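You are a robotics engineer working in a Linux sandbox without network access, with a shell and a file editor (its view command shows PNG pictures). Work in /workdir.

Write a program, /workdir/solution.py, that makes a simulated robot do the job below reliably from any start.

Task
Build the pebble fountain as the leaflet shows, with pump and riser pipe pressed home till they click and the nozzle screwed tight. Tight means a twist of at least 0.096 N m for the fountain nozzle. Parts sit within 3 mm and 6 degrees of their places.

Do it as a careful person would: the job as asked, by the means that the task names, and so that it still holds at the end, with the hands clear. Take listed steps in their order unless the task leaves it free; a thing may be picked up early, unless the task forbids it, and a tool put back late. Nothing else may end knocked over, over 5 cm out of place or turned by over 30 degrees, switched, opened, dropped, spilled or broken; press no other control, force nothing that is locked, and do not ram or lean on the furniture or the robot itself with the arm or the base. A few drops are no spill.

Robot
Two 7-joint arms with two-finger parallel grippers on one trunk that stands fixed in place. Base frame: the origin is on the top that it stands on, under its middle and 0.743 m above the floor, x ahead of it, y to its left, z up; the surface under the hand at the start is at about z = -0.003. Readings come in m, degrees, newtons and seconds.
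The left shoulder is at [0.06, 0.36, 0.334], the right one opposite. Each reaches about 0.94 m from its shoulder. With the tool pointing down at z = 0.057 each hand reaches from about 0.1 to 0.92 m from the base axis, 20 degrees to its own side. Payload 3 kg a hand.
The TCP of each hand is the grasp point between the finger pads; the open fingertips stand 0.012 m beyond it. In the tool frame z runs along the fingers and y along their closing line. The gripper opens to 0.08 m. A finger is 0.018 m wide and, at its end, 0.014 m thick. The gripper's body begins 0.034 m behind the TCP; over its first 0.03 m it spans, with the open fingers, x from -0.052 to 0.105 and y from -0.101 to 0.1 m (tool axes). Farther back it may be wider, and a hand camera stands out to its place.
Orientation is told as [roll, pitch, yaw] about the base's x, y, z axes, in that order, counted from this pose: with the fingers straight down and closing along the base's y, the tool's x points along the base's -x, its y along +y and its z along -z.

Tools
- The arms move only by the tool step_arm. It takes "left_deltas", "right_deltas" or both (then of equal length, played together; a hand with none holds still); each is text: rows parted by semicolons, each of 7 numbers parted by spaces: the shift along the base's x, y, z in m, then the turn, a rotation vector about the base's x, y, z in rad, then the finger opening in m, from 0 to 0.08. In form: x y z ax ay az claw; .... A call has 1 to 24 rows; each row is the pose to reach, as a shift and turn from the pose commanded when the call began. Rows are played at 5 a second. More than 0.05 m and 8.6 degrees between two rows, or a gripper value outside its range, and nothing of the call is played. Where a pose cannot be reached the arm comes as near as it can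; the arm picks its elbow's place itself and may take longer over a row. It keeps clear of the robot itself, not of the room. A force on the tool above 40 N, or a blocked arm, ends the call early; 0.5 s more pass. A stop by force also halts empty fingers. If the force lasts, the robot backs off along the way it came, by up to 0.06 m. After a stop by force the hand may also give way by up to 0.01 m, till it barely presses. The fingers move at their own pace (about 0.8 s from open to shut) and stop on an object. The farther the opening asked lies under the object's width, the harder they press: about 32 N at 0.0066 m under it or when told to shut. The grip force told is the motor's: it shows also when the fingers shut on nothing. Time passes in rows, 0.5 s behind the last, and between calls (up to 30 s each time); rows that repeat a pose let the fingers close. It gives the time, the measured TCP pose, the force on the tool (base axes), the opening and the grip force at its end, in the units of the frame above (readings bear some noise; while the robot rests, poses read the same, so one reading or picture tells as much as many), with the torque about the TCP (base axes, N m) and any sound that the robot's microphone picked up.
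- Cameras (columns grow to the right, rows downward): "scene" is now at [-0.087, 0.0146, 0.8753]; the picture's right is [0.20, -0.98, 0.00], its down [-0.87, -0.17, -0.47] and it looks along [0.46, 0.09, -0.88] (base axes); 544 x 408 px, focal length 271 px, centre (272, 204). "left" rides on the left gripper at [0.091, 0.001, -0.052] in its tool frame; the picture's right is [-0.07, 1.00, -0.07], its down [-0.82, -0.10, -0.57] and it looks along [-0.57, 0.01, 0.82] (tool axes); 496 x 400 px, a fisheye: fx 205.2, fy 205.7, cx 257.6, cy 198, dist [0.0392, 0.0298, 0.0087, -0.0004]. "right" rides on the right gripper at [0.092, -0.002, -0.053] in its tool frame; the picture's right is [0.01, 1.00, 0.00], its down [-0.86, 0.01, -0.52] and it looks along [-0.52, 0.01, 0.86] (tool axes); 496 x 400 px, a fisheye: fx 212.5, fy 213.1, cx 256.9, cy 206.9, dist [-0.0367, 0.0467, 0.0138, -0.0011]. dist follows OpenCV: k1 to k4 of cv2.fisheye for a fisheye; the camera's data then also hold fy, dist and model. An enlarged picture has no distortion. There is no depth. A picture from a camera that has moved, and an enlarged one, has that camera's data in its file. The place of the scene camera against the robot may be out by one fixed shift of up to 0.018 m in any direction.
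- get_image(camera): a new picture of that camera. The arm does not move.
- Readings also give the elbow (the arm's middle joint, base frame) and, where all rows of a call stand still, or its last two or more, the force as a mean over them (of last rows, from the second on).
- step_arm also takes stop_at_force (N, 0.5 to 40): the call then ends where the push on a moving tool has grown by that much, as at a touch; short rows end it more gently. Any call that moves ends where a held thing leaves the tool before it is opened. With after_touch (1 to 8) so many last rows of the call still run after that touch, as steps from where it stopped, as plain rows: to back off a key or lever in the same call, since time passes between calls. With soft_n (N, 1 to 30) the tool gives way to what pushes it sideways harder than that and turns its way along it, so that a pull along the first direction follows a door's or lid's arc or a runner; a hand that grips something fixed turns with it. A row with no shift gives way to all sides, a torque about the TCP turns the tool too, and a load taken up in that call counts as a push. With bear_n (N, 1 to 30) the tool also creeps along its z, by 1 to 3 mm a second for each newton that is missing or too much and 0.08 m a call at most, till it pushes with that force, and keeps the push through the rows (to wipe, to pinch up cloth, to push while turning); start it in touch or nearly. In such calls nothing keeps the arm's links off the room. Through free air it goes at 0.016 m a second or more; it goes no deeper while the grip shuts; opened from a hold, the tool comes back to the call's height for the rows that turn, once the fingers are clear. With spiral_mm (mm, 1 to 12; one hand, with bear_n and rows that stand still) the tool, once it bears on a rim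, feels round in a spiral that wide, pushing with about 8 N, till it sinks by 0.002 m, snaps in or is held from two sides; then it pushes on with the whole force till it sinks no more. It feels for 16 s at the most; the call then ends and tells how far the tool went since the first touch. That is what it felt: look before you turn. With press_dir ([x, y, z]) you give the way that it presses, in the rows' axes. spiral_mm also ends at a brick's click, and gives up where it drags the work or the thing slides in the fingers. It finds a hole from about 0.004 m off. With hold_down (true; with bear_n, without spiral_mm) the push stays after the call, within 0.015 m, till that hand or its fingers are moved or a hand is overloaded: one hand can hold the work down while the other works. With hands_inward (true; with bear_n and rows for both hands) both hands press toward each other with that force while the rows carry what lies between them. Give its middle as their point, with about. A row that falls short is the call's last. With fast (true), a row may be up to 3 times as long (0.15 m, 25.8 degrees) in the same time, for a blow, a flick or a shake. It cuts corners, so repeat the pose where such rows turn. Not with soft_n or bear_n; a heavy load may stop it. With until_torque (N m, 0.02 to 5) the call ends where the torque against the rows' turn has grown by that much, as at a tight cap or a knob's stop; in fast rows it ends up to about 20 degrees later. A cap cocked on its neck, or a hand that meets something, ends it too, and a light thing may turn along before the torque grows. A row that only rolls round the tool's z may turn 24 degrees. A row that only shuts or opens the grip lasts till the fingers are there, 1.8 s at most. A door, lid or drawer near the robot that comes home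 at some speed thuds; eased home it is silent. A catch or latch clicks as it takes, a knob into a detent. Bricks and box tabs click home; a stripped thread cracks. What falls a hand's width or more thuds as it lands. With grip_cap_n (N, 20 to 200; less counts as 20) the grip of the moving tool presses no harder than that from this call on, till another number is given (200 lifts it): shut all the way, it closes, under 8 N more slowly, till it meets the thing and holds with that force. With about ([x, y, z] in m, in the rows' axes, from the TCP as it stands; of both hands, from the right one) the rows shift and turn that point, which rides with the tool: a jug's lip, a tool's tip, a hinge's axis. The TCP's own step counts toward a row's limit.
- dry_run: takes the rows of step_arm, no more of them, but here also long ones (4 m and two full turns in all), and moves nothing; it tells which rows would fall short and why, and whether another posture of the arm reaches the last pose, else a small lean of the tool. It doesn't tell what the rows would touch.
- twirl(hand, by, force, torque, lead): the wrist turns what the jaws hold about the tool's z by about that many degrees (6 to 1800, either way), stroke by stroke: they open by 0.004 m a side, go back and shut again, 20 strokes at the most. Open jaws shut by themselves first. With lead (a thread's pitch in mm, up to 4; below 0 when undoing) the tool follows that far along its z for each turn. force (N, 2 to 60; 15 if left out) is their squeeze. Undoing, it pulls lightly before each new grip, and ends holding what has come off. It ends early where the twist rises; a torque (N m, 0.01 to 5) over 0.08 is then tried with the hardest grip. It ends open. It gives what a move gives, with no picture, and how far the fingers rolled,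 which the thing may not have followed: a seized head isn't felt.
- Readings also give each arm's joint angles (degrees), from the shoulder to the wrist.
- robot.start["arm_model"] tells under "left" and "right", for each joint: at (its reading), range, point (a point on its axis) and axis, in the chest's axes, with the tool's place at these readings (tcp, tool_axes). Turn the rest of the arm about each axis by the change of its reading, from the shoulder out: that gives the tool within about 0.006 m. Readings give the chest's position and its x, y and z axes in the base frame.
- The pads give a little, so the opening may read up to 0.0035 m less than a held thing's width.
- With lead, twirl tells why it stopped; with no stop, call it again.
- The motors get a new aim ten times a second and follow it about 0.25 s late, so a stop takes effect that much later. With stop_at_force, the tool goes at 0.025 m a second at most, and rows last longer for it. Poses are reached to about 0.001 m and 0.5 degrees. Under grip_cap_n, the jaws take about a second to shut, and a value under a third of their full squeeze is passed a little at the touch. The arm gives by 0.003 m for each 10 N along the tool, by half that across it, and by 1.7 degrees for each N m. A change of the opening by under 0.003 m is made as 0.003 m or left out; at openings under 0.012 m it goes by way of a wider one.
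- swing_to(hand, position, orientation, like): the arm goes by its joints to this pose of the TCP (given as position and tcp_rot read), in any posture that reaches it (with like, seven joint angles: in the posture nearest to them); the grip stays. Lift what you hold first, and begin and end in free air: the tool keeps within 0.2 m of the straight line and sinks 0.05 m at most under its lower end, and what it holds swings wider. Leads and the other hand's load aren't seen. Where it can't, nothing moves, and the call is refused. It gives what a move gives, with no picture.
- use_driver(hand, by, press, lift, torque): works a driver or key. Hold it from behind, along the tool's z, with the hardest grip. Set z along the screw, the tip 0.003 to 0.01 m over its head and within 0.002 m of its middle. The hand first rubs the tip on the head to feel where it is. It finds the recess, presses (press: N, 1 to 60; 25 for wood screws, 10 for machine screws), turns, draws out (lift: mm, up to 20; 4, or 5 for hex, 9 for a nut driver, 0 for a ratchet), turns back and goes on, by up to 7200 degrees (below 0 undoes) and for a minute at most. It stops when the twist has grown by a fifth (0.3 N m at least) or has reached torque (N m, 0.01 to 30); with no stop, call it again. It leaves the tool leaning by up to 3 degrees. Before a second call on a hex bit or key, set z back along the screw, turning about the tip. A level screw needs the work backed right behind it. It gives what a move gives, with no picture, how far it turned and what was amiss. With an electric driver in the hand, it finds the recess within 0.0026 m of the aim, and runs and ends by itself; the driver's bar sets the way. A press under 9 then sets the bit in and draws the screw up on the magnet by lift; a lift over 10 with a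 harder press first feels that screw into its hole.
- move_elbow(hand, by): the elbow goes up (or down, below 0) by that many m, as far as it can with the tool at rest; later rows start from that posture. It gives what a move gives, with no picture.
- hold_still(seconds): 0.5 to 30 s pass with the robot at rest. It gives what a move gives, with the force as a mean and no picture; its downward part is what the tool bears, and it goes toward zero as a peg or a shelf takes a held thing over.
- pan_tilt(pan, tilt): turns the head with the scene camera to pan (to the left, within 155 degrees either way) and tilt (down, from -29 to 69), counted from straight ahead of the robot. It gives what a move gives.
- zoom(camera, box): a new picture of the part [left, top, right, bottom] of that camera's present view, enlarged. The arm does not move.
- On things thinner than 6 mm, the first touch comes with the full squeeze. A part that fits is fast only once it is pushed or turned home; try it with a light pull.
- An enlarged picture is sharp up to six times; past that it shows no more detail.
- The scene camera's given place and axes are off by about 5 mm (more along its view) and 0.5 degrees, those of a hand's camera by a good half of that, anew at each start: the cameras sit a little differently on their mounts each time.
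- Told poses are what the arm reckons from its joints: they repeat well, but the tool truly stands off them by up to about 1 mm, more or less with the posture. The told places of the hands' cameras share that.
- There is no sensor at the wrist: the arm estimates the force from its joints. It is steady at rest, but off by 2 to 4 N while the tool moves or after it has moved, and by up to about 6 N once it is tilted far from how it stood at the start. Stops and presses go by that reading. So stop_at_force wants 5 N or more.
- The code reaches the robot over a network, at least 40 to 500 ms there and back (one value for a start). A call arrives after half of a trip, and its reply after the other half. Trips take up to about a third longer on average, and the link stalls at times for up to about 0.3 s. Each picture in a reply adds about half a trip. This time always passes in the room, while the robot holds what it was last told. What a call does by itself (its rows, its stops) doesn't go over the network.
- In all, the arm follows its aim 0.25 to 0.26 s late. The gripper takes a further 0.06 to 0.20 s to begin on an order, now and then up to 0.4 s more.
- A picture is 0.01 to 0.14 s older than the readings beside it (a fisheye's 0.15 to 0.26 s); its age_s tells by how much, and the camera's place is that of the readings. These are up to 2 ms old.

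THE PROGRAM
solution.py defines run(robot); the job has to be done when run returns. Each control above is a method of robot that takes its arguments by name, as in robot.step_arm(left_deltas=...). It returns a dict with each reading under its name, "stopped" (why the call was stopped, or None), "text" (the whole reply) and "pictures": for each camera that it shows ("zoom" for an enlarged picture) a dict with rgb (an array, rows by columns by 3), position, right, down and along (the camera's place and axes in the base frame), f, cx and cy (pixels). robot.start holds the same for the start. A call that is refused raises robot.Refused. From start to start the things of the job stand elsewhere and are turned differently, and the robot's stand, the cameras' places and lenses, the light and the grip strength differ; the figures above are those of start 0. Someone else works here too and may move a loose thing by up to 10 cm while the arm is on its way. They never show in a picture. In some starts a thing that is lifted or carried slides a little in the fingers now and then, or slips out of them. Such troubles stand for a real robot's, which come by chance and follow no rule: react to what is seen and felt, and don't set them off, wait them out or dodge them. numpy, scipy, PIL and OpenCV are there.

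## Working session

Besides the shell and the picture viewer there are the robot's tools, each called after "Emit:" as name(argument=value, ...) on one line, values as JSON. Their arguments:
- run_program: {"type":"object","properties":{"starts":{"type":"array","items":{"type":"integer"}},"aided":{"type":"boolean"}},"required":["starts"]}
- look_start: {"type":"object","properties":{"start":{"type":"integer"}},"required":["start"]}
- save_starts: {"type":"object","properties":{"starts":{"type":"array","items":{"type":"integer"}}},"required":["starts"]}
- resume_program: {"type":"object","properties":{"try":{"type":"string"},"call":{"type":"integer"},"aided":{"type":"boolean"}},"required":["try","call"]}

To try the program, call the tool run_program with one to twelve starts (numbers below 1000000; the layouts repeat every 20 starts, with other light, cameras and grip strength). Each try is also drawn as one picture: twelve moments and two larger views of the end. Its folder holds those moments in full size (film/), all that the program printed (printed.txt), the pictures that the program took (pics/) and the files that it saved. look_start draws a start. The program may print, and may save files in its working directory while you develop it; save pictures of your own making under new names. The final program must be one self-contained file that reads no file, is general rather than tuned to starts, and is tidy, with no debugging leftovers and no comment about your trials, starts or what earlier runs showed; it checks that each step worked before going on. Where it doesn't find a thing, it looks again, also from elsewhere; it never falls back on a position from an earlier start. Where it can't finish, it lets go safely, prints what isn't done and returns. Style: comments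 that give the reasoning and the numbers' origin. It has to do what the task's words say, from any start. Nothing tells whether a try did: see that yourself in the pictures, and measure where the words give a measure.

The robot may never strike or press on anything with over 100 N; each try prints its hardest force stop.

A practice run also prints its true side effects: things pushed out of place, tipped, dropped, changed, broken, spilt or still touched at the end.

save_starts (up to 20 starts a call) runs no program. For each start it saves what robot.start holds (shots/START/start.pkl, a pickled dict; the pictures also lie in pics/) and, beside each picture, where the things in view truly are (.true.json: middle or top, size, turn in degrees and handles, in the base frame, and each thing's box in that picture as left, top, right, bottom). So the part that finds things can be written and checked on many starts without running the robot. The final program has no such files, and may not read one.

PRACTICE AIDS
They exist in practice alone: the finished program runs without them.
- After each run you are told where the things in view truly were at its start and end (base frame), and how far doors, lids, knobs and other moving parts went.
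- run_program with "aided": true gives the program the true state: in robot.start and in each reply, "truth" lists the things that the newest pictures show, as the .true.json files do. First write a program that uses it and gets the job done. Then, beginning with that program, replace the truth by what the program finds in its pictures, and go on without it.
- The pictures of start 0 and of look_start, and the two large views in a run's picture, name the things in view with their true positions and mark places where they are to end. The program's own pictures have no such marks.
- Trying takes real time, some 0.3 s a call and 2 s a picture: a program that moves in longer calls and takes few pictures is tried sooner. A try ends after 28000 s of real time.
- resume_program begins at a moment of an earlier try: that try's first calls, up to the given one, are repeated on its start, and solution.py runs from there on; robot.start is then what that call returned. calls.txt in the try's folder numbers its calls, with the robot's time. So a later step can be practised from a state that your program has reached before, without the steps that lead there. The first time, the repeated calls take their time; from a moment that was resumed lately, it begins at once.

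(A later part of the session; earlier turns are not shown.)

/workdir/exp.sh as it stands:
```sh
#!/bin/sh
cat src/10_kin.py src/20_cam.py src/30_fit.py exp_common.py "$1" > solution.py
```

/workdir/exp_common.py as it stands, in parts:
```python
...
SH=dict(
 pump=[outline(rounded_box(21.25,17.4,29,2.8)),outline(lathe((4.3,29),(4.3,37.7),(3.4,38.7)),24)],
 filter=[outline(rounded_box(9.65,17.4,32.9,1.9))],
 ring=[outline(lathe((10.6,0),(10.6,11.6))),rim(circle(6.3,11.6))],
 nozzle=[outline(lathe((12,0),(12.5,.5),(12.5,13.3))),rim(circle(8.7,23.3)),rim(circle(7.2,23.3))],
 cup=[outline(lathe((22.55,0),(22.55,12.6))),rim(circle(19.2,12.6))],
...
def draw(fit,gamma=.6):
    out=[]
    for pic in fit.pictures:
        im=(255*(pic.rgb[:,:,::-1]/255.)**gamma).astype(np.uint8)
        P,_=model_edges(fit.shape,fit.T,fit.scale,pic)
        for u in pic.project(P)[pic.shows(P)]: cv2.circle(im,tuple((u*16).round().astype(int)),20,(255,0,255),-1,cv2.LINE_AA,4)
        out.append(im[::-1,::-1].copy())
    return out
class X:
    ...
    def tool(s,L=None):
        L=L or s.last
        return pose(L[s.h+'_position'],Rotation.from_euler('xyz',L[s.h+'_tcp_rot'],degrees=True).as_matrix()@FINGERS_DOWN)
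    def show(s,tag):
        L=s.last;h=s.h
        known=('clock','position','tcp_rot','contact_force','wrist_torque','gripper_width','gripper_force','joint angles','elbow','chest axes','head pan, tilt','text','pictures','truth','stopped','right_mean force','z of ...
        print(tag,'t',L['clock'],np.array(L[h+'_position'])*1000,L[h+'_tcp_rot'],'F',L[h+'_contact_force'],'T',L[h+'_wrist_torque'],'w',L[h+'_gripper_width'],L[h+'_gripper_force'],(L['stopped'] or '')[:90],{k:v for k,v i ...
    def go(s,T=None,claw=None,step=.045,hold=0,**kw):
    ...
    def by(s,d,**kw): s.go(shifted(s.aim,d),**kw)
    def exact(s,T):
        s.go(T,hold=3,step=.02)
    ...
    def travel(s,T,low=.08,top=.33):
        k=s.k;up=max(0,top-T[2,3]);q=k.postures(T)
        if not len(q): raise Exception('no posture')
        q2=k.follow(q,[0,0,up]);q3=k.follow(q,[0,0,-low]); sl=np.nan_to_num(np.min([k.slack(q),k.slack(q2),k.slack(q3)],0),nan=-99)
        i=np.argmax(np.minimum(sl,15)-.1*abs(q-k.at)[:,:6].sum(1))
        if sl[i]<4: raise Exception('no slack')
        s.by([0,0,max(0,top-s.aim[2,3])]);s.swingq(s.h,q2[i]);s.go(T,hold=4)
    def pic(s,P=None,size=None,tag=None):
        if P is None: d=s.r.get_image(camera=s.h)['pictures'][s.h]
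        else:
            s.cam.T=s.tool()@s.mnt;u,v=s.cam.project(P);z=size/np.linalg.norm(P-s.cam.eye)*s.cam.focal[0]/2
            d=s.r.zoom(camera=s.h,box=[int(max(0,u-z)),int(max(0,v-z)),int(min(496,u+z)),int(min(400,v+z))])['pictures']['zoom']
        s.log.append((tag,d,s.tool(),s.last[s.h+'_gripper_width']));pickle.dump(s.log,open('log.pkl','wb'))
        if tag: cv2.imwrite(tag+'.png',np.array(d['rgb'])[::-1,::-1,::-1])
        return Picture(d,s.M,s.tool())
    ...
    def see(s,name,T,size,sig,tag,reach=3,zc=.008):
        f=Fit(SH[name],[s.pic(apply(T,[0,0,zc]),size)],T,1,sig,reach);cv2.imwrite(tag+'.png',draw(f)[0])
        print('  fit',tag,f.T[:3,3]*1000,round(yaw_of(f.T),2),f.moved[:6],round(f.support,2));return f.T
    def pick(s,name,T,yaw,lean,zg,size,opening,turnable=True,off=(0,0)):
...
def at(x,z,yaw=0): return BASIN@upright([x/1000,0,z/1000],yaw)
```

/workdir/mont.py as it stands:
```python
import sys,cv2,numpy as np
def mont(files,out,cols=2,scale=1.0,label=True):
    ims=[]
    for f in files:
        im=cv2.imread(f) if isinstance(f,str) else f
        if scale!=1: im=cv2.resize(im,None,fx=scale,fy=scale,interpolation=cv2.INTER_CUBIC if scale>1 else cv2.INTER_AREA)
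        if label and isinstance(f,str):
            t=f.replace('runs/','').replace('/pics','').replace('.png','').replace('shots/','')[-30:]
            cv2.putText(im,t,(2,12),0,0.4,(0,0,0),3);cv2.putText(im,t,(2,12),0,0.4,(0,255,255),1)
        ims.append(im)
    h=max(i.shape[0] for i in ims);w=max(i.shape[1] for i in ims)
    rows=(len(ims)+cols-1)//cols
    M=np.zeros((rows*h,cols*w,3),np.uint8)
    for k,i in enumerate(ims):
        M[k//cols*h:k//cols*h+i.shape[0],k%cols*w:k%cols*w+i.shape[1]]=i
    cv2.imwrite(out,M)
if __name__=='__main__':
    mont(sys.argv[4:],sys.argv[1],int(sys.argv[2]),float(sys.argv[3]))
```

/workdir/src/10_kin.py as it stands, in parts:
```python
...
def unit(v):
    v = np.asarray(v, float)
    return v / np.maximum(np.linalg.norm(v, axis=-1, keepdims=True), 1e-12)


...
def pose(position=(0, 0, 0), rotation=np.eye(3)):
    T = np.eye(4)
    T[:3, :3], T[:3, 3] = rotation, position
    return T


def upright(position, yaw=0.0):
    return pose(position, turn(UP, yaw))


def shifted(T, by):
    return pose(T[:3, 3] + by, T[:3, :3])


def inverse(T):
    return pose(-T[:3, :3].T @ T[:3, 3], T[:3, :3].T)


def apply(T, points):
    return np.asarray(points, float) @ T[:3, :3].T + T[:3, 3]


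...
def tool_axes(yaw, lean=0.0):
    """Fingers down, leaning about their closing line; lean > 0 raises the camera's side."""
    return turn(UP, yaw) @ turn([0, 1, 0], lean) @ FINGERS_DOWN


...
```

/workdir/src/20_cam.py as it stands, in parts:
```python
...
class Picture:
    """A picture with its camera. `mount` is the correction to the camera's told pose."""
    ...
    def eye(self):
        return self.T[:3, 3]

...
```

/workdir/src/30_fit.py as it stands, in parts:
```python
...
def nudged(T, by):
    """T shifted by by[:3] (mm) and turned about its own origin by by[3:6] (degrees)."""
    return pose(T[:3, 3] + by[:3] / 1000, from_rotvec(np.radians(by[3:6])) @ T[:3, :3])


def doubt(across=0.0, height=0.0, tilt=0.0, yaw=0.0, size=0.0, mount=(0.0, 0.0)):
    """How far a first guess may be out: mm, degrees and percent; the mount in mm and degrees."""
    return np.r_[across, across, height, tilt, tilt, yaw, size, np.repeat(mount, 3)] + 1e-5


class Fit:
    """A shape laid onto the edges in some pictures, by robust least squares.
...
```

Emit:
resume_program(try="013_start20", call=32)

```text
start 20: the program ran to its end; ended at 130 s after 29 calls; force stops 0; side effects: none; picture: runs/014_start20/film.png
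truly, at the start (base frame, m): fountain basin middle [0.407, 0.142, 0.028], turned -100.0 degrees; filter cartridge middle [0.433, 0.315, 0.014], turned -65.0 degrees; filter cartridge middle [0.247, 0.255, 0.014], turned 7.0 degrees; fountain deck middle [0.295, 0.474, 0.007], turned -22.0 degrees; candle cup middle [0.118, -0.174, 0.004], turned -132.0 degrees; tea light middle [0.478, -0.278, 0.005], turned -15.0 degrees; candle cup middle [0.297, -0.242, 0.004], turned 72.0 degrees; tea light middle [0.246, 0.032, 0.005], turned 12.0 degrees; grey pebble middle [0.361, -0.14, 0.006], turned 149.0 degrees; spacer ring middle [0.495, 0.598, 0.003], turned -51.0 degrees; red pebble middle [0.183, -0.261, 0.006], turned -8.0 degrees; spacer ring middle [0.652, 0.47, 0.003], turned 73.0 degrees; white pebble middle [0.506, -0.077, 0.006], turned 171.0 degrees; spacer ring middle [0.679, 0.259, 0.003], turned 88.0 degrees; black pebble middle [0.519, 0.063, 0.006], turned -14.0 degrees; spacer ring middle [0.287, 0.141, 0.003], turned -160.0 degrees
truly, at the end (base frame, m): fountain basin middle [0.407, 0.142, 0.028], turned -100.0 degrees; filter cartridge middle [0.4, 0.104, 0.023], turned -100.0 degrees; filter cartridge middle [0.247, 0.255, 0.014], turned 7.0 degrees; fountain deck middle [0.295, 0.474, 0.007], turned -22.0 degrees; candle cup middle [0.118, -0.174, 0.004], turned -132.0 degrees; tea light middle [0.478, -0.278, 0.005], turned -15.0 degrees; candle cup middle [0.297, -0.242, 0.004], turned 72.0 degrees; tea light middle [0.246, 0.032, 0.005], turned 12.0 degrees; grey pebble middle [0.361, -0.14, 0.006], turned 149.0 degrees; spacer ring middle [0.495, 0.598, 0.003], turned -51.0 degrees; red pebble middle [0.183, -0.261, 0.006], turned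 -8.0 degrees; spacer ring middle [0.652, 0.47, 0.003], turned 73.0 degrees; white pebble middle [0.506, -0.077, 0.006], turned 171.0 degrees; spacer ring middle [0.679, 0.259, 0.003], turned 88.0 degrees; black pebble middle [0.519, 0.063, 0.006], turned -14.0 degrees; spacer ring middle [0.287, 0.141, 0.003], turned -160.0 degrees
over t 78.9 [400.3 104.9  49. ] [-0.1, 0.0, -99.6] F [0.1, -1.0, 1.9] T [0.19, 0.06, 0.2] w 0.0339 40.5  {}
touch t 81.6 [400.4 104.7  37.4] [-0.1, 0.0, -99.5] F [-1.8, -1.2, 1.9] T [-0.1, -0.19, 0.17] w 0.0339 40.1 stopped in row 8 (left hand): the force on the tool changed by as much as was asked; the c {}
[400.41 104.97  37.9 ]
  fit tip_0 [595.92 559.38   6.79] -0.0 [-0.58  1.38  0.19 -0.   -0.   -0.  ] 0.32
grip t 100.4 [595.8 559.3 162.6] [0.1, -0.1, 19.9] F [-0.7, -1.1, 1.6] T [0.0, -0.37, 0.21] w 0.0116 39.9  {}
lift t 104.0 [595.8 559.6 202.2] [0.2, -0.1, 19.9] F [0.1, 0.5, -0.2] T [-0.01, -0.16, -0.23] w 0.0116 40.3  {}
  fit pipe_1 [595.3  558.47  46.49] -0.0 [-0.52 -1.47  0.1   0.14 -1.42 -0.  ] 0.77
[[-0.94 -0.34  0.02  0.  ]
 [-0.34  0.94  0.01 -0.  ]
 [-0.02 -0.   -1.    0.16]
 [ 0.    0.    0.    1.  ]]
touch t 117.9 [412.3 142.  201. ] [0.4, 1.2, 0.2] F [-1.0, 0.0, 1.7] T [-0.07, -0.21, 0.32] w 0.0116 40.3 stopped in row 5 (left hand): the force on the tool changed by as much as was asked; the c {}
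[411.49 142.23 191.95]
press t 121.1 [413.5 140.9 201.1] [0.4, 1.1, 0.2] F [-1.9, 1.0, 27.5] T [0.0, 0.11, 0.17] w 0.0116 39.7  {}
pull t 123.6 [412.7 141.6 201.1] [0.2, 0.8, 0.2] F [0.9, -0.1, 6.6] T [-0.15, -0.3, 0.15] w 0.0116 40.6  {}
  fit tip_3 [405.99 144.15  34.01] -99.85 [-0.88  2.11 -2.29 -0.02 -0.02 -0.  ] 0.11
```

```bash
cd /workdir && R=runs/014_start20; python3 mont.py tmp/b.png 3 .9 $R/tip_0.png $R/pipe_*.png $R/tip_3.png $R/done2.png
```

```text
(no output)
```

View /workdir/tmp/b.png

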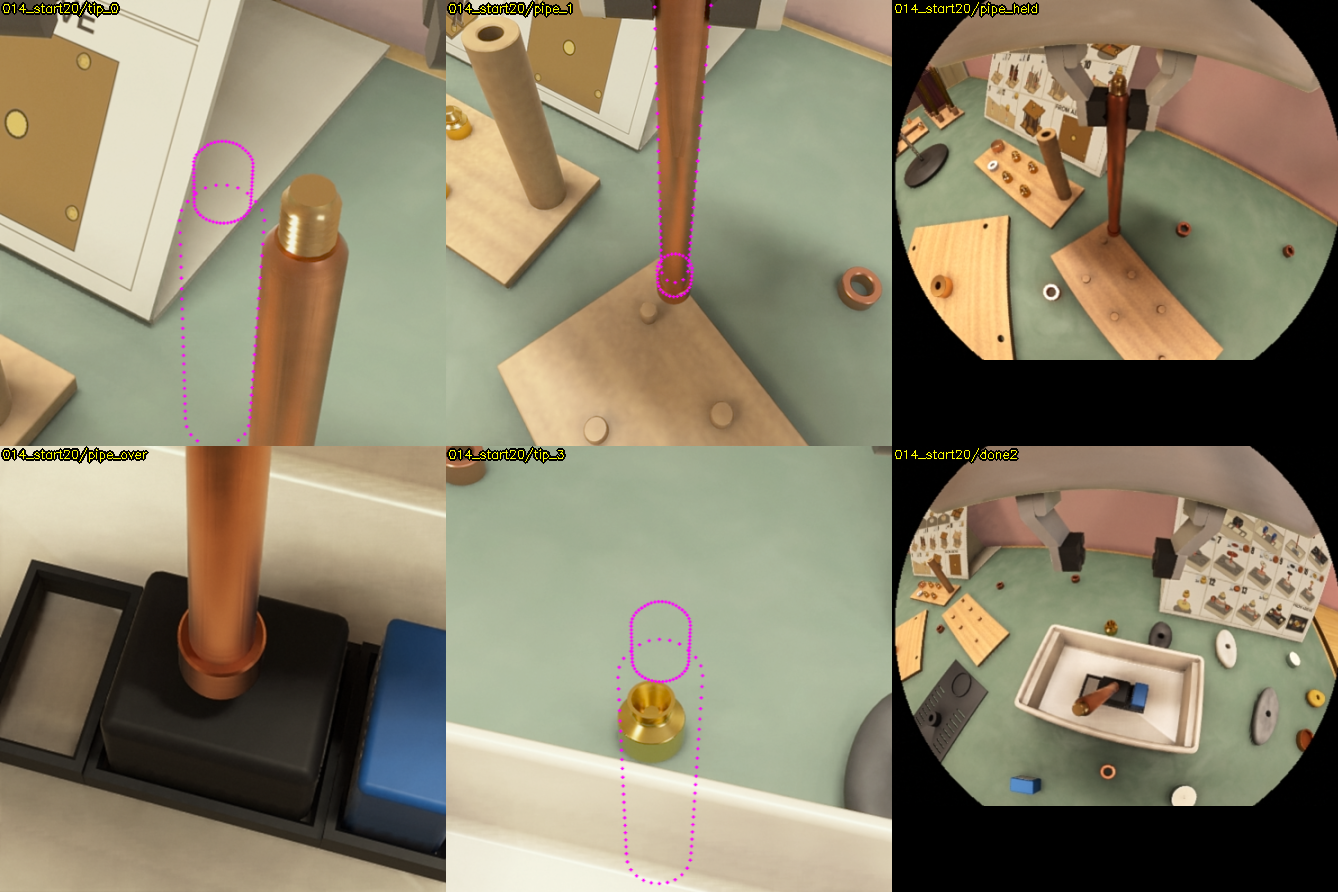

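```bash
cd /workdir && cat > lib.py <<'EOF'
import glob
for f in ('src/10_kin.py','src/20_cam.py','src/30_fit.py','exp_common.py'): exec(open(f).read())
from mont import mont
EOF
cat > t5.py <<'EOF'
exec(open('lib.py').read())
D=pickle.load(open('runs/009_start20/dims.pkl','rb'))
M=nudged(np.eye(4),np.array([0.87,1.13,2.26,.23,.21,-.17]))
for x0,y0 in((596,549),(593,549),(597,552)):
    f=Fit(SH['pipe'],[Picture(d[0],M) for d in D['pipe']],upright([x0/1e3,y0/1e3,.0066]),1,doubt(5,1,1,0,.01),3);print(f.T[:3,3]*1000,f.moved[:7],f.support)
EOF
python3 t5.py; cat runs/014_start20/calls.txt | tr '\n' ';'
```

```text
[595.6 546.4   6.1] [-0.4  -2.6  -0.5  -0.17  0.04 -0.   -0.  ] 0.7952961672473867
[595.6 546.4   6.1] [ 2.6  -2.6  -0.5  -0.17  0.04 -0.   -0.  ] 0.7952961672473867
[595.6 546.4   6.1] [-1.4  -5.6  -0.5  -0.17  0.04 -0.   -0.  ] 0.7952961672473867
1 1.3 s step_arm;2 3.7 s swing_to;3 5.0 s step_arm;4 7.7 s swing_to;5 10.7 s step_arm;6 11.1 s zoom;7 15.1 s step_arm;8 17.9 s step_arm;9 20.1 s step_arm;10 20.6 s zoom;11 21.3 s get_image;12 23.8 s step_arm;13 26.5 s swing_to;14 29.5 s step_arm;15 30.0 s get_image;16 30.7 s zoom;17 32.9 s step_arm;18 35.4 s step_arm;19 38.5 s step_arm;20 40.4 s step_arm;21 42.6 s step_arm;22 44.8 s step_arm;23 47.0 s step_arm;24 47.4 s zoom;25 49.8 s step_arm;26 55.2 s swing_to;27 58.2 s step_arm;28 58.7 s zoom;29 62.6 s step_arm;30 65.5 s step_arm;31 67.7 s step_arm;32 68.1 s zoom;33 70.5 s step_arm;34 73.2 s swing_to;35 76.1 s step_arm;36 78.9 s step_arm;37 81.6 s step_arm;38 84.0 s step_arm;39 86.3 s step_arm;40 86.9 s get_image;41 89.3 s step_arm;42 92.2 s swing_to;43 94.8 s step_arm;44 95.3 s zoom;45 97.6 s step_arm;46 100.4 s step_arm;47 104.0 s step_arm;48 104.5 s get_image;49 105.3 s zoom;50 107.3 s step_arm;51 110.1 s swing_to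;52 113.2 s step_arm;53 115.2 s step_arm;54 115.7 s zoom;55 117.9 s step_arm;56 121.1 s step_arm;57 123.6 s step_arm;58 126.3 s step_arm;59 128.5 s step_arm;60 129.1 s zoom;61 129.9 s get_image;
```

```bash
cd /workdir && cat > e3.py <<'EOF'
def run(robot):
    x=X(robot)
    T=upright([.5956,.5464,.0061]);G=pose([0,0,.152],tool_axes(20));x.claw=.04
    x.travel(shifted(T@G,[0,0,.05]),.05,.36)
    T=x.see('tip',T,.06,doubt(3,.3),'tip_0',zc=.16)
    x.go(T@G,step=.02,hold=2);x.go(claw=0,hold=6);x.show('grip')
    H=inverse(x.tool())@T
    x.by([0,0,.04],hold=4,step=.005);x.show('lift');x.pic(tag='pipe_held')
    T=x.tool()@H
    f=Fit(SH['pipe'],[x.pic(apply(T,[0,0,.005]),.05),x.pic(apply(T,[0,0,.15]),.07)],T,1,doubt(3,1,1,0,.01),2);print(f.moved,f.support)
    for i,im in enumerate(draw(f)):cv2.imwrite('pipe_%d.png'%i,im)
    H=inverse(x.tool())@f.T
    G=upright(at(0,39.3)[:3,3],-20)@inverse(H)
    x.travel(shifted(G,[0,0,.04]),.04,.36)
    x.exact(shifted(G,[0,0,.013]));x.pic(at(0,45)[:3,3],.08,'pipe_over')
    x.go(shifted(G,[0,0,-.004]),step=.002,stop_at_force=6);x.show('touch');print(G[:3,3]*1000)
    x.go(hold=10,bear_n=28);x.show('press')
    x.by([0,0,.009],step=.003,hold=3);x.show('pull')
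    x.go(claw=.04,hold=4);x.by([0,0,.05],hold=4);P=x.see('tip',at(0,39.3),.06,doubt(2,1,.1),'tip_3',zc=.16)
    x.pic(tag='done2')
    H=x.pick('deck',upright([.2942,.4734,-.003],-22.2),0,45,.0205,.25,.05,off=(.003,0));x.pic(tag='deck_held')
    G=at(0,212.3)@inverse(H)
    x.travel(shifted(G,[0,0,.03]),.11,.36)
    x.exact(shifted(G,[0,0,.004]));x.pic(tag='deck_over')
    x.go(shifted(G,[0,0,-.02]),step=.002,stop_at_force=6);x.show('touch');print(G[:3,3]*1000)
    x.pic(x.tool()[:3,3],.06,'deck_on')
EOF
./exp.sh e3.py
```

```text
(no output)
```

Emit:
resume_program(try="014_start20", call=40)

```text
start 20: the program ran to its end; ended at 164 s after 38 calls; force stops 0; side effects: tf deck is still touched; picture: runs/015_start20/film.png
truly, at the start (base frame, m): fountain basin middle [0.407, 0.142, 0.028], turned -100.0 degrees; filter cartridge middle [0.433, 0.315, 0.014], turned -65.0 degrees; filter cartridge middle [0.247, 0.255, 0.014], turned 7.0 degrees; fountain deck middle [0.295, 0.474, 0.007], turned -22.0 degrees; candle cup middle [0.118, -0.174, 0.004], turned -132.0 degrees; tea light middle [0.478, -0.278, 0.005], turned -15.0 degrees; candle cup middle [0.297, -0.242, 0.004], turned 72.0 degrees; tea light middle [0.246, 0.032, 0.005], turned 12.0 degrees; grey pebble middle [0.361, -0.14, 0.006], turned 149.0 degrees; spacer ring middle [0.495, 0.598, 0.003], turned -51.0 degrees; red pebble middle [0.183, -0.261, 0.006], turned -8.0 degrees; spacer ring middle [0.652, 0.47, 0.003], turned 73.0 degrees; white pebble middle [0.506, -0.077, 0.006], turned 171.0 degrees; spacer ring middle [0.679, 0.259, 0.003], turned 88.0 degrees; black pebble middle [0.519, 0.063, 0.006], turned -14.0 degrees; spacer ring middle [0.287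, 0.141, 0.003], turned -160.0 degrees
truly, at the end (base frame, m): fountain basin middle [0.407, 0.142, 0.028], turned -100.0 degrees; filter cartridge middle [0.4, 0.104, 0.023], turned -100.0 degrees; filter cartridge middle [0.247, 0.255, 0.014], turned 7.0 degrees; fountain deck middle [0.407, 0.142, 0.199], turned -100.0 degrees; candle cup middle [0.118, -0.174, 0.004], turned -132.0 degrees; tea light middle [0.478, -0.278, 0.005], turned -15.0 degrees; candle cup middle [0.297, -0.242, 0.004], turned 72.0 degrees; tea light middle [0.246, 0.032, 0.005], turned 12.0 degrees; grey pebble middle [0.361, -0.14, 0.006], turned 149.0 degrees; spacer ring middle [0.495, 0.598, 0.003], turned -51.0 degrees; red pebble middle [0.183, -0.261, 0.006], turned -8.0 degrees; spacer ring middle [0.652, 0.47, 0.003], turned 73.0 degrees; white pebble middle [0.506, -0.077, 0.006], turned 171.0 degrees; spacer ring middle [0.679, 0.259, 0.003], turned 88.0 degrees; black pebble middle [0.519, 0.063, 0.006], turned -14.0 degrees; spacer ring middle [0.287, 0.141, 0.003], turned -160.0 degrees
  fit tip_0 [595.66 547.13   6.6 ] 0.0 [ 0.06  0.73  0.5  -0.   -0.    0.  ] 0.89
grip t 101.5 [595.7 546.9 158.9] [-0.1, -0.1, 19.8] F [-0.2, 0.6, 2.0] T [-0.08, 0.04, 0.33] w 0.0116 40.3  {}
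lift t 105.1 [595.6 547.5 198.8] [-0.2, -0.1, 19.8] F [-0.2, 0.2, -1.4] T [0.08, -0.07, -0.07] w 0.0116 40.1  {}
[-0.02 -0.63  0.3  -0.11 -0.03  0.    0.    0.   -0.    0.    0.    0.    0.  ] 0.8365384615384616
touch t 119.3 [407.3 141.6 189. ] [0.1, -0.1, -0.4] F [-0.7, 0.0, 3.1] T [-0.03, -0.08, 0.26] w 0.0116 40.0 stopped in row 9 (left hand): the force on the tool changed by as much as was asked; the c {}
[407.05 142.09 188.3 ]
press t 122.5 [407.6 141.8 187.9] [-0.1, -0.4, -0.4] F [-9.3, 5.8, 28.1] T [0.1, -0.14, 0.11] w 0.0116 39.5  {'heard': 'snap'}
pull t 124.9 [407.4 141.9 187.8] [0.0, -0.3, -0.4] F [-1.5, 0.9, 5.0] T [0.07, -0.28, 0.12] w 0.0116 39.7  {}
  fit tip_3 [406.49 141.71  35.66] -99.85 [-0.38 -0.33 -0.64 -0.09 -0.02 -0.  ] 0.88
  fit deck_0 [294.53 474.01  -3.07] -22.16 [ 0.33  0.61 -0.07 -0.   -0.    0.04] 0.71
grip t 145.0 [297.1 472.8  17.7] [-0.1, 45.0, -22.4] F [0.1, 0.2, 3.5] T [-0.49, -0.16, 0.3] w 0.0281 40.3  {}
lift t 147.2 [297.2 472.9  57.2] [-0.1, 45.0, -22.5] F [-0.1, 0.6, 0.7] T [-0.09, -0.1, 0.04] w 0.0281 39.7  {}
  fit deck_1 [294.26 474.14  36.61] -22.14 [-0.37  0.03  0.17 -0.07  0.16  0.12] 0.74
touch t 163.0 [406.2 139.2 209.7] [0.1, 44.7, -99.9] F [-0.2, 0.2, 1.2] T [-0.22, 0.2, 0.32] w 0.0281 40.3  {}
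[406.24 138.95 229.9 ]
```

```bash
cd /workdir && R=runs/015_start20; tail -1 $R/calls.txt; python3 mont.py tmp/b.png 4 .8 $R/pipe_[01].png $R/tip_3.png $R/deck*.png; cat > e3.py <<'EOF'
def run(robot):
    x=X(robot)
    def back():
        d=-x.aim[:3,2]*[1,1,0];x.by(unit(d)*.04,step=.02);x.by([0,0,.1],hold=4)
    x.by([0,0,-.085],step=.005,stop_at_force=6);x.show('lower');x.pic(tag='deck_low')
    x.go(claw=.045,hold=5);x.show('let go');back();x.pic(tag='deck_after');x.see('deck',at(0,53),.25,doubt(2,3,1,2),'deck_2')
    H=x.pick('grey',upright([.361,-.14,-.003],149),180,45,.016,.13,.075,off=(-.003,0));x.pic(tag='grey_held')
    G=at(0,212.3,180)@inverse(H)
    x.travel(shifted(G,[0,0,.03]),.11,.36)
    x.exact(shifted(G,[0,0,.004]))
    x.go(shifted(G,[0,0,-.1]),step=.005,stop_at_force=6);x.show('touch');print(G[:3,3]*1000)
    x.go(claw=.065,hold=5);x.show('let go');back();x.see('grey',at(0,72.3),.13,doubt(1,3,1,10),'grey_2')
    H=x.pick('ring',upright([.679,.259,-.003],0),180,45,.016,.05,.04,False,off=(-.003,0));x.pic(tag='ring_held')
    G=at(0,212.3,180)@inverse(H)
    x.travel(shifted(G,[0,0,.03]),.11,.36)
    x.exact(shifted(G,[0,0,.004]))
    x.go(shifted(G,[0,0,-.1]),step=.005,stop_at_force=6);x.show('touch');print(G[:3,3]*1000)
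    x.go(claw=.035,hold=5);x.show('let go');back();x.see('ring',at(0,89.7),.05,doubt(1,3,1),'ring_2')
EOF
./exp.sh e3.py
```

```text
78 163.5 s zoom
```

View /workdir/tmp/b.png

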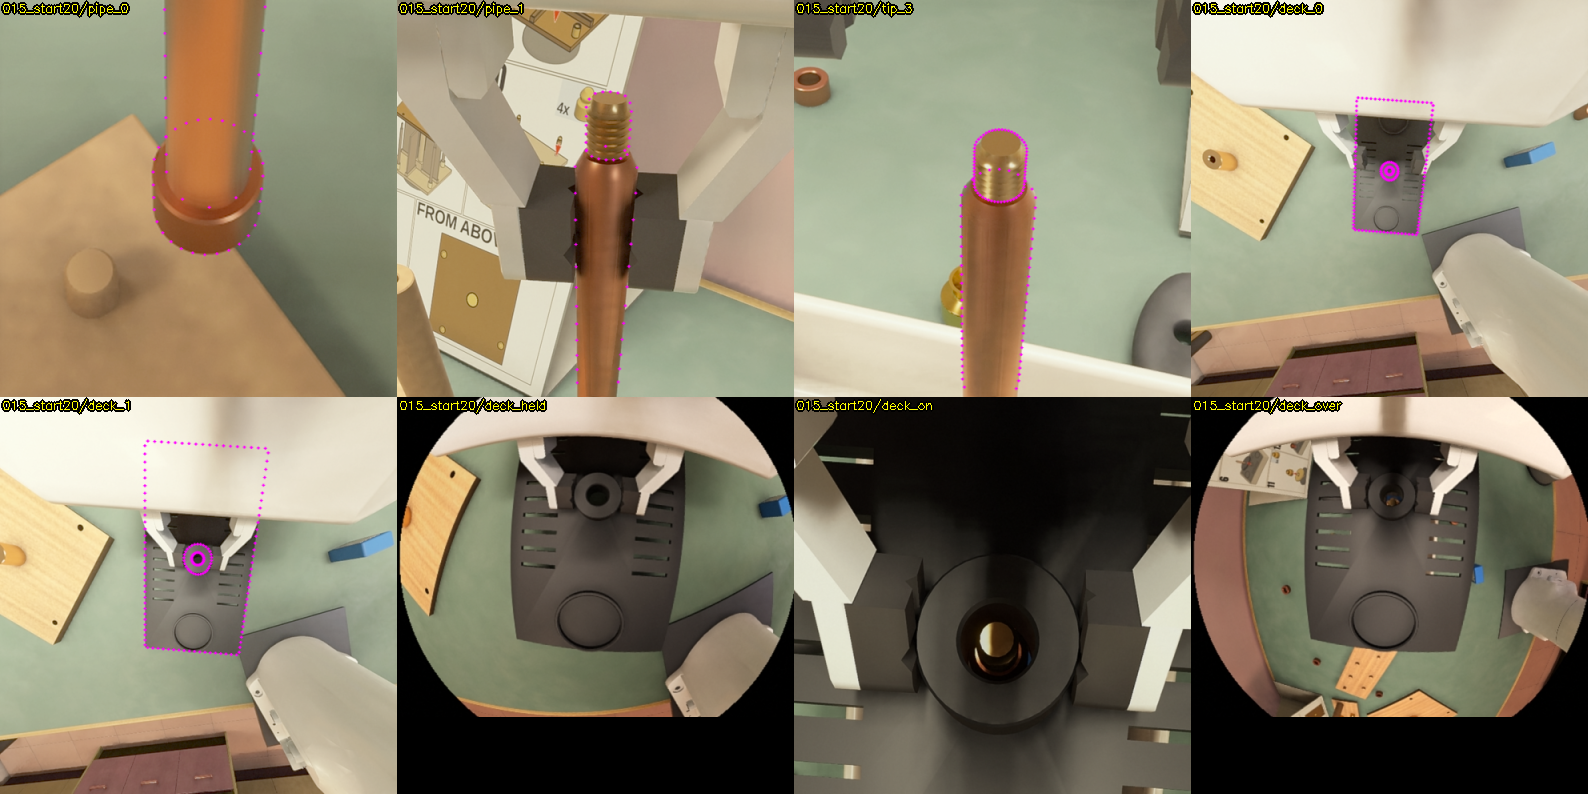

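Emit:
resume_program(try="015_start20", call=78)

```text
start 20: the program ran to its end; ended at 259 s after 43 calls; force stops 0; side effects: none; picture: runs/016_start20/film.png
truly, at the start (base frame, m): fountain basin middle [0.407, 0.142, 0.028], turned -100.0 degrees; filter cartridge middle [0.433, 0.315, 0.014], turned -65.0 degrees; filter cartridge middle [0.247, 0.255, 0.014], turned 7.0 degrees; fountain deck middle [0.295, 0.474, 0.007], turned -22.0 degrees; candle cup middle [0.118, -0.174, 0.004], turned -132.0 degrees; tea light middle [0.478, -0.278, 0.005], turned -15.0 degrees; candle cup middle [0.297, -0.242, 0.004], turned 72.0 degrees; tea light middle [0.246, 0.032, 0.005], turned 12.0 degrees; grey pebble middle [0.361, -0.14, 0.006], turned 149.0 degrees; spacer ring middle [0.495, 0.598, 0.003], turned -51.0 degrees; red pebble middle [0.183, -0.261, 0.006], turned -8.0 degrees; spacer ring middle [0.652, 0.47, 0.003], turned 73.0 degrees; white pebble middle [0.506, -0.077, 0.006], turned 171.0 degrees; spacer ring middle [0.679, 0.259, 0.003], turned 88.0 degrees; black pebble middle [0.519, 0.063, 0.006], turned -14.0 degrees; spacer ring middle [0.287, 0.141, 0.003], turned -160.0 degrees
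truly, at the end (base frame, m): fountain basin middle [0.407, 0.142, 0.028], turned -100.0 degrees; filter cartridge middle [0.247, 0.255, 0.014], turned 7.0 degrees; fountain deck middle [0.407, 0.141, 0.059], turned -100.0 degrees; candle cup middle [0.118, -0.174, 0.004], turned -132.0 degrees; tea light middle [0.478, -0.278, 0.005], turned -15.0 degrees; candle cup middle [0.297, -0.242, 0.004], turned 72.0 degrees; tea light middle [0.246, 0.032, 0.005], turned 12.0 degrees; grey pebble middle [0.406, 0.143, 0.078], turned 83.0 degrees; red pebble middle [0.183, -0.261, 0.006], turned -8.0 degrees; spacer ring middle [0.652, 0.47, 0.003], turned 73.0 degrees; white pebble middle [0.506, -0.077, 0.006], turned 171.0 degrees; spacer ring middle [0.407, 0.141, 0.092], turned 178.0 degrees; black pebble middle [0.519, 0.063, 0.006], turned -14.0 degrees; spacer ring middle [0.287, 0.141, 0.003], turned -160.0 degrees; yellow pebble middle [0.379, -0.317, 0.005], turned 85.0 degrees; riser pipe middle [0.407, 0.142, 0.122], turned -88.0 degrees
lower t 168.1 [406.7 138.5 124.9] [0.1, 44.7, -99.9] F [-1.3, -0.3, 1.5] T [-0.39, -0.11, 0.17] w 0.0281 40.0  {}
let go t 171.1 [406.7 138.7 125. ] [0.1, 44.7, -99.9] F [-1.2, -0.3, 3.0] T [-0.4, -0.06, 0.2] w 0.0452 0.1  {}
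  fit deck_2 [406.81 142.23  51.77] -99.82 [-0.06  0.19  1.77 -0.29 -0.83  0.03] 0.65
  fit grey_0 [ 362.84 -140.11   -2.98] 146.55 [ 1.84 -0.11  0.02  0.    0.   -2.45] 0.47
grip t 191.2 [ 365.3 -142.    13. ] [0.0, 45.0, -33.5] F [-0.4, 1.0, 3.6] T [-0.32, -0.07, 0.28] w 0.051 40.0  {}
lift t 193.3 [ 365.3 -141.6   52.2] [0.0, 45.1, -33.5] F [-0.8, 0.3, -0.6] T [-0.04, -0.12, -0.13] w 0.051 40.2  {}
  fit grey_1 [ 362.19 -139.11   36.76] 146.15 [-0.63  0.59  0.53  0.69  2.4  -0.38] 0.61
touch t 210.3 [406.  139.4 124.6] [0.9, 42.8, -98.6] F [-2.4, 3.2, 1.9] T [0.0, 0.11, 0.23] w 0.051 39.6  {}
[405.77 138.88 224.89]
let go t 212.8 [406.  138.4 124.4] [0.9, 42.8, -99.1] F [-0.1, -0.1, 2.2] T [-0.2, 0.2, 0.11] w 0.065 0.0  {}
  fit grey_2 [406.58 142.6   71.51] -98.17 [-0.29  0.56  2.21 -0.24 -0.97  1.68] 0.44
  fit ring_0 [679.2  259.43  -2.96] -0.0 [ 0.2   0.43  0.04 -0.   -0.   -0.  ] 0.83
grip t 232.6 [676.9 259.   13. ] [-0.2, 45.1, 179.9] F [-0.1, -2.2, 2.7] T [0.37, 0.04, 0.43] w 0.0203 39.5  {}
lift t 234.7 [676.5 259.1  52.9] [-0.2, 45.1, 179.9] F [0.9, -1.1, 0.2] T [0.21, 0.0, 0.12] w 0.0203 40.3  {}
  fit ring_1 [677.13 258.92  34.02] -0.03 [-1.67 -0.61 -2.92 -0.76  4.09  0.  ] 0.89
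touch t 251.7 [406.4 139.6 128.4] [-1.2, 49.2, -100.9] F [0.3, -0.7, 2.9] T [-0.43, 0.15, 0.34] w 0.0203 39.8  {}
[406.6  140.08 228.09]
let go t 254.1 [406.4 139.7 128.1] [-1.2, 49.2, -100.6] F [-0.2, 0.3, 1.7] T [-0.18, 0.04, 0.2] w 0.0351 0.1  {}
  fit ring_2 [407.42 143.48  76.97] -99.84 [ 0.55  1.44 -9.73  2.7  -0.72 -0.  ] 0.74
```

```bash
cd /workdir && R=runs/016_start20; tail -1 $R/calls.txt; python3 mont.py tmp/b.png 4 .8 $R/deck_[2al]*.png $R/grey*.png $R/ring*.png
```

```text
121 258.4 s zoom
```

View /workdir/tmp/b.png

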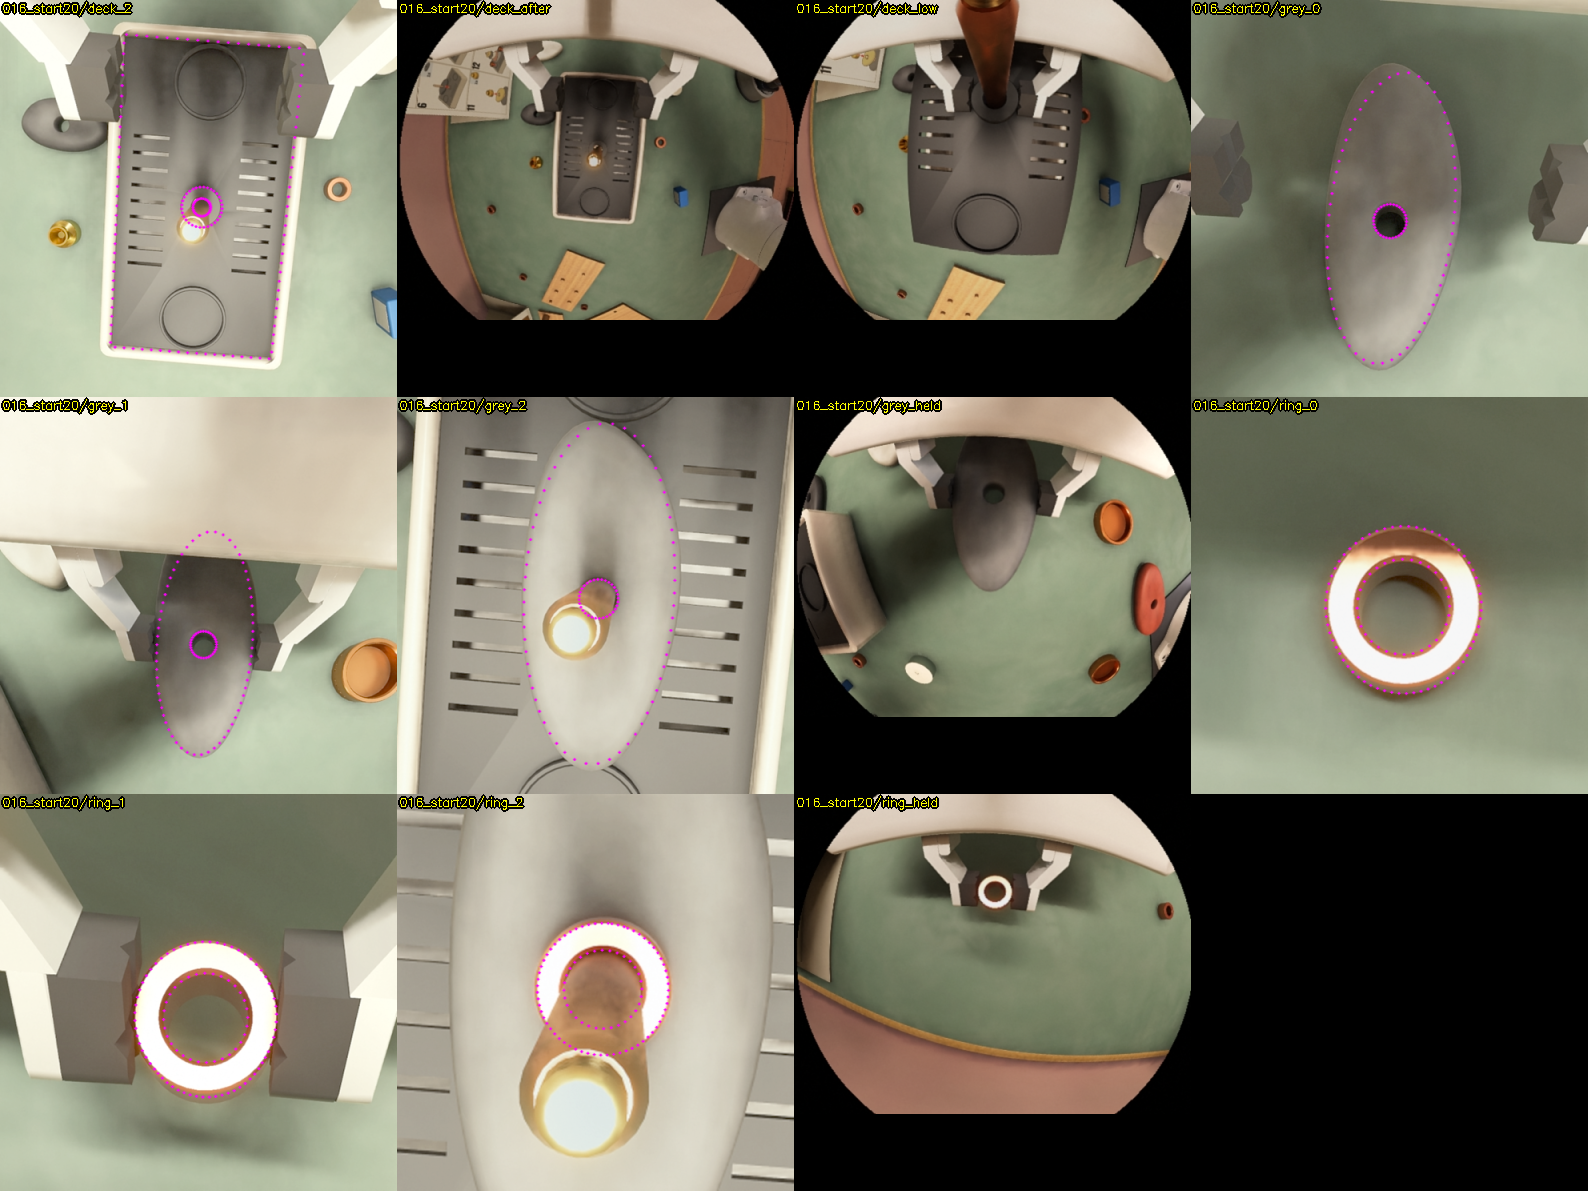

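```bash
cd /workdir
cat > e3.py <<'EOF'
def run(robot):
    x=X(robot)
    H=x.pick('white',upright([.506,-.077,-.003],171),180,0,.0135,.11,.07)
    G=at(0,212.3,0)@inverse(H)
    x.travel(shifted(G,[0,0,.03]),.11,.36)
    x.exact(shifted(G,[0,0,.004]));x.pic(x.tool()[:3,3],.08,'white_over')
    x.go(shifted(G,[0,0,-.04]),step=.005,stop_at_force=6);x.show('touch');print(G[:3,3]*1000)
    x.go(claw=.065,hold=5);x.show('let go');x.by([0,0,.06])
    H=x.pick('nozzle',upright([.536,.156,-.003],0),-10,0,.014,.06,.045,False);x.pic(tag='nozzle_held')
    G=upright(at(0,212.3)[:3,3])@inverse(H)
    x.travel(shifted(G,[0,0,.03]),.04,.36)
    x.exact(shifted(G,[0,0,.004]));x.pic(x.tool()[:3,3],.08,'nozzle_over')
    x.go(shifted(G,[0,0,-.012]),step=.002,stop_at_force=5);x.show('touch');print(G[:3,3]*1000)
    for i in range(3):
        x.last=robot.twirl(hand='left',by=720,force=20,torque=.13,lead=1.5);x.show('twirl');print(x.last['stopped']);x.aim=x.tool()
        x.pic(x.tool()[:3,3],.08,'nozzle_tw%d'%i)
EOF
./exp.sh e3.py
```

```text
(no output)
```

Emit:
resume_program(try="016_start20", call=121)

```text
start 20: the program ran to its end; ended at 333 s after 37 calls; force stops 0; side effects: none; picture: runs/017_start20/film.png
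truly, at the start (base frame, m): fountain basin middle [0.407, 0.142, 0.028], turned -100.0 degrees; filter cartridge middle [0.433, 0.315, 0.014], turned -65.0 degrees; filter cartridge middle [0.247, 0.255, 0.014], turned 7.0 degrees; fountain deck middle [0.295, 0.474, 0.007], turned -22.0 degrees; candle cup middle [0.118, -0.174, 0.004], turned -132.0 degrees; tea light middle [0.478, -0.278, 0.005], turned -15.0 degrees; candle cup middle [0.297, -0.242, 0.004], turned 72.0 degrees; tea light middle [0.246, 0.032, 0.005], turned 12.0 degrees; grey pebble middle [0.361, -0.14, 0.006], turned 149.0 degrees; spacer ring middle [0.495, 0.598, 0.003], turned -51.0 degrees; red pebble middle [0.183, -0.261, 0.006], turned -8.0 degrees; spacer ring middle [0.652, 0.47, 0.003], turned 73.0 degrees; white pebble middle [0.506, -0.077, 0.006], turned 171.0 degrees; spacer ring middle [0.679, 0.259, 0.003], turned 88.0 degrees; black pebble middle [0.519, 0.063, 0.006], turned -14.0 degrees; spacer ring middle [0.287, 0.141, 0.003], turned -160.0 degrees
truly, at the end (base frame, m): fountain basin middle [0.407, 0.142, 0.028], turned -100.0 degrees; filter cartridge middle [0.247, 0.255, 0.014], turned 7.0 degrees; fountain deck middle [0.407, 0.141, 0.059], turned -100.0 degrees; candle cup middle [0.118, -0.174, 0.004], turned -132.0 degrees; tea light middle [0.478, -0.278, 0.005], turned -15.0 degrees; candle cup middle [0.297, -0.242, 0.004], turned 72.0 degrees; tea light middle [0.246, 0.032, 0.005], turned 12.0 degrees; grey pebble middle [0.406, 0.143, 0.078], turned 83.0 degrees; red pebble middle [0.183, -0.261, 0.006], turned -8.0 degrees; spacer ring middle [0.652, 0.47, 0.003], turned 73.0 degrees; white pebble middle [0.452, -0.04, 0.006], turned 169.0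 degrees; black pebble middle [0.519, 0.063, 0.006], turned -14.0 degrees; spacer ring middle [0.287, 0.141, 0.003], turned -160.0 degrees; yellow pebble middle [0.379, -0.317, 0.005], turned 85.0 degrees; riser pipe middle [0.407, 0.142, 0.122], turned -88.0 degrees; fountain nozzle middle [0.535, 0.157, 0.009], turned 3.0 degrees
  fit white_0 [507.51 -77.63  -3.01] 179.16 [ 1.51 -0.63 -0.01 -0.    0.    8.16] 0.03
grip t 274.4 [507.9 -77.4  10.4] [-0.1, 0.0, -0.9] F [-0.4, 0.7, 2.2] T [-0.15, -0.12, -0.02] w 0.0 30.3  {}
lift t 276.6 [507.6 -77.   50.4] [-0.1, 0.0, -0.9] F [0.1, -1.3, 1.5] T [0.21, -0.13, -0.13] w 0.0 29.8  {}
  fit white_1 [509.46 -75.85  37.29] 178.56 [ 2.24  1.38  0.3  -0.39 -0.98 -0.6 ] 0.17
touch t 289.2 [408.4 139.7 220.8] [0.2, 0.8, 80.7] F [0.6, 0.0, 3.5] T [0.07, 0.04, 0.13] w 0.0 30.1 stopped in row 3 (left hand): the force on the tool changed by as much as was asked; the c {}
[407.86 140.24 222.43]
let go t 292.1 [408.4 139.7 220.8] [0.2, 0.8, 80.7] F [0.5, 0.2, 2.7] T [0.06, 0.03, 0.11] w 0.0644 0.1  {}
  fit nozzle_0 [534.76 157.95  -2.57] -0.0 [-1.24  1.95  0.43 -0.    0.   -0.  ] 0.8
grip t 307.3 [538.8 154.8  49. ] [-0.2, -0.6, -9.8] F [-0.4, -0.2, 2.1] T [-0.06, 0.02, 0.09] w 0.0 31.2  {'hardest press of base, trunk or arm so far': '40 N'}
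lift t 309.7 [538.4 154.9  88.9] [-0.2, -0.6, -9.8] F [0.3, -0.3, -0.3] T [0.16, -0.11, -0.1] w 0.0 31.3  {'hardest press of base, trunk or arm so far': '40 N'}
  fit nozzle_1 [531.55 158.16  37.25] 0.0 [-2.81  0.11 -0.07  0.18  0.09 -0.  ] 0.04
touch t 323.1 [413.9 138.4 249.4] [-0.2, -0.7, -9.8] F [0.4, -0.3, 2.7] T [0.15, 0.13, 0.23] w 0.0 30.9  {'hardest press of base, trunk or arm so far': '40 N'}
[413.64 138.94 260.97]
twirl t 325.6 [413.9 138.4 249.5] [-0.2, -0.7, -9.8] F [0.4, -0.3, 2.6] T [0.15, 0.13, 0.23] w 0.0 30.3 the jaws are shut, and hold nothing {'hardest press of base, trunk or arm so far': '40 N', 'fingers rolled': 0.0, 'strokes': 0}
the jaws are shut, and hold nothing
twirl t 328.8 [413.9 138.4 249.5] [-0.2, -0.7, -9.8] F [0.4, -0.3, 2.6] T [0.16, 0.14, 0.24] w 0.0 30.8 the jaws are shut, and hold nothing {'hardest press of base, trunk or arm so far': '40 N', 'fingers rolled': 0.0, 'strokes': 0}
the jaws are shut, and hold nothing
twirl t 332.1 [413.9 138.4 249.5] [-0.2, -0.7, -9.8] F [0.4, -0.3, 2.5] T [0.15, 0.11, 0.25] w 0.0 31.2 the jaws are shut, and hold nothing {'hardest press of base, trunk or arm so far': '40 N', 'fingers rolled': 0.0, 'strokes': 0}
the jaws are shut, and hold nothing
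```

```bash
cd /workdir
cat > e3.py <<'EOF'
def run(robot):
    x=X(robot)
    H=x.pick('nozzle',upright([.535,.158,-.003],0),-10,40,.0165,.06,.045,False,off=(.002,0));x.pic(tag='nozzle_held')
    G=upright(at(0,212.3)[:3,3],-60)@inverse(H)
    x.travel(shifted(G,[0,0,.03]),.04,.36)
    x.exact(shifted(G,[0,0,.004]));x.pic(x.tool()[:3,3],.08,'nozzle_over')
    x.go(shifted(G,[0,0,-.012]),step=.002,stop_at_force=5);x.show('touch');print(G[:3,3]*1000)
    T=x.tool()@H
    x.go(claw=.05,hold=5);x.by([0,0,.06])
    G=pose(T[:3,3]+[0,0,.014],tool_axes(-40))
    x.travel(shifted(G,[0,0,.04]),.04,.33);T=x.see('nozzle',upright(T[:3,3]),.05,doubt(1,2,3),'nozzle_set');x.go(G,step=.01,hold=2)
    for i in range(3):
        x.last=robot.twirl(hand='left',by=720,force=20,torque=.13,lead=1.5);x.show('twirl');print(x.last['stopped']);x.aim=x.tool()
        x.see('nozzle',upright(x.aim[:3,3]-[0,0,.014]),.06,doubt(1,2,3),'nozzle_tw%d'%i)
EOF
./exp.sh e3.py
```

```text
(no output)
```

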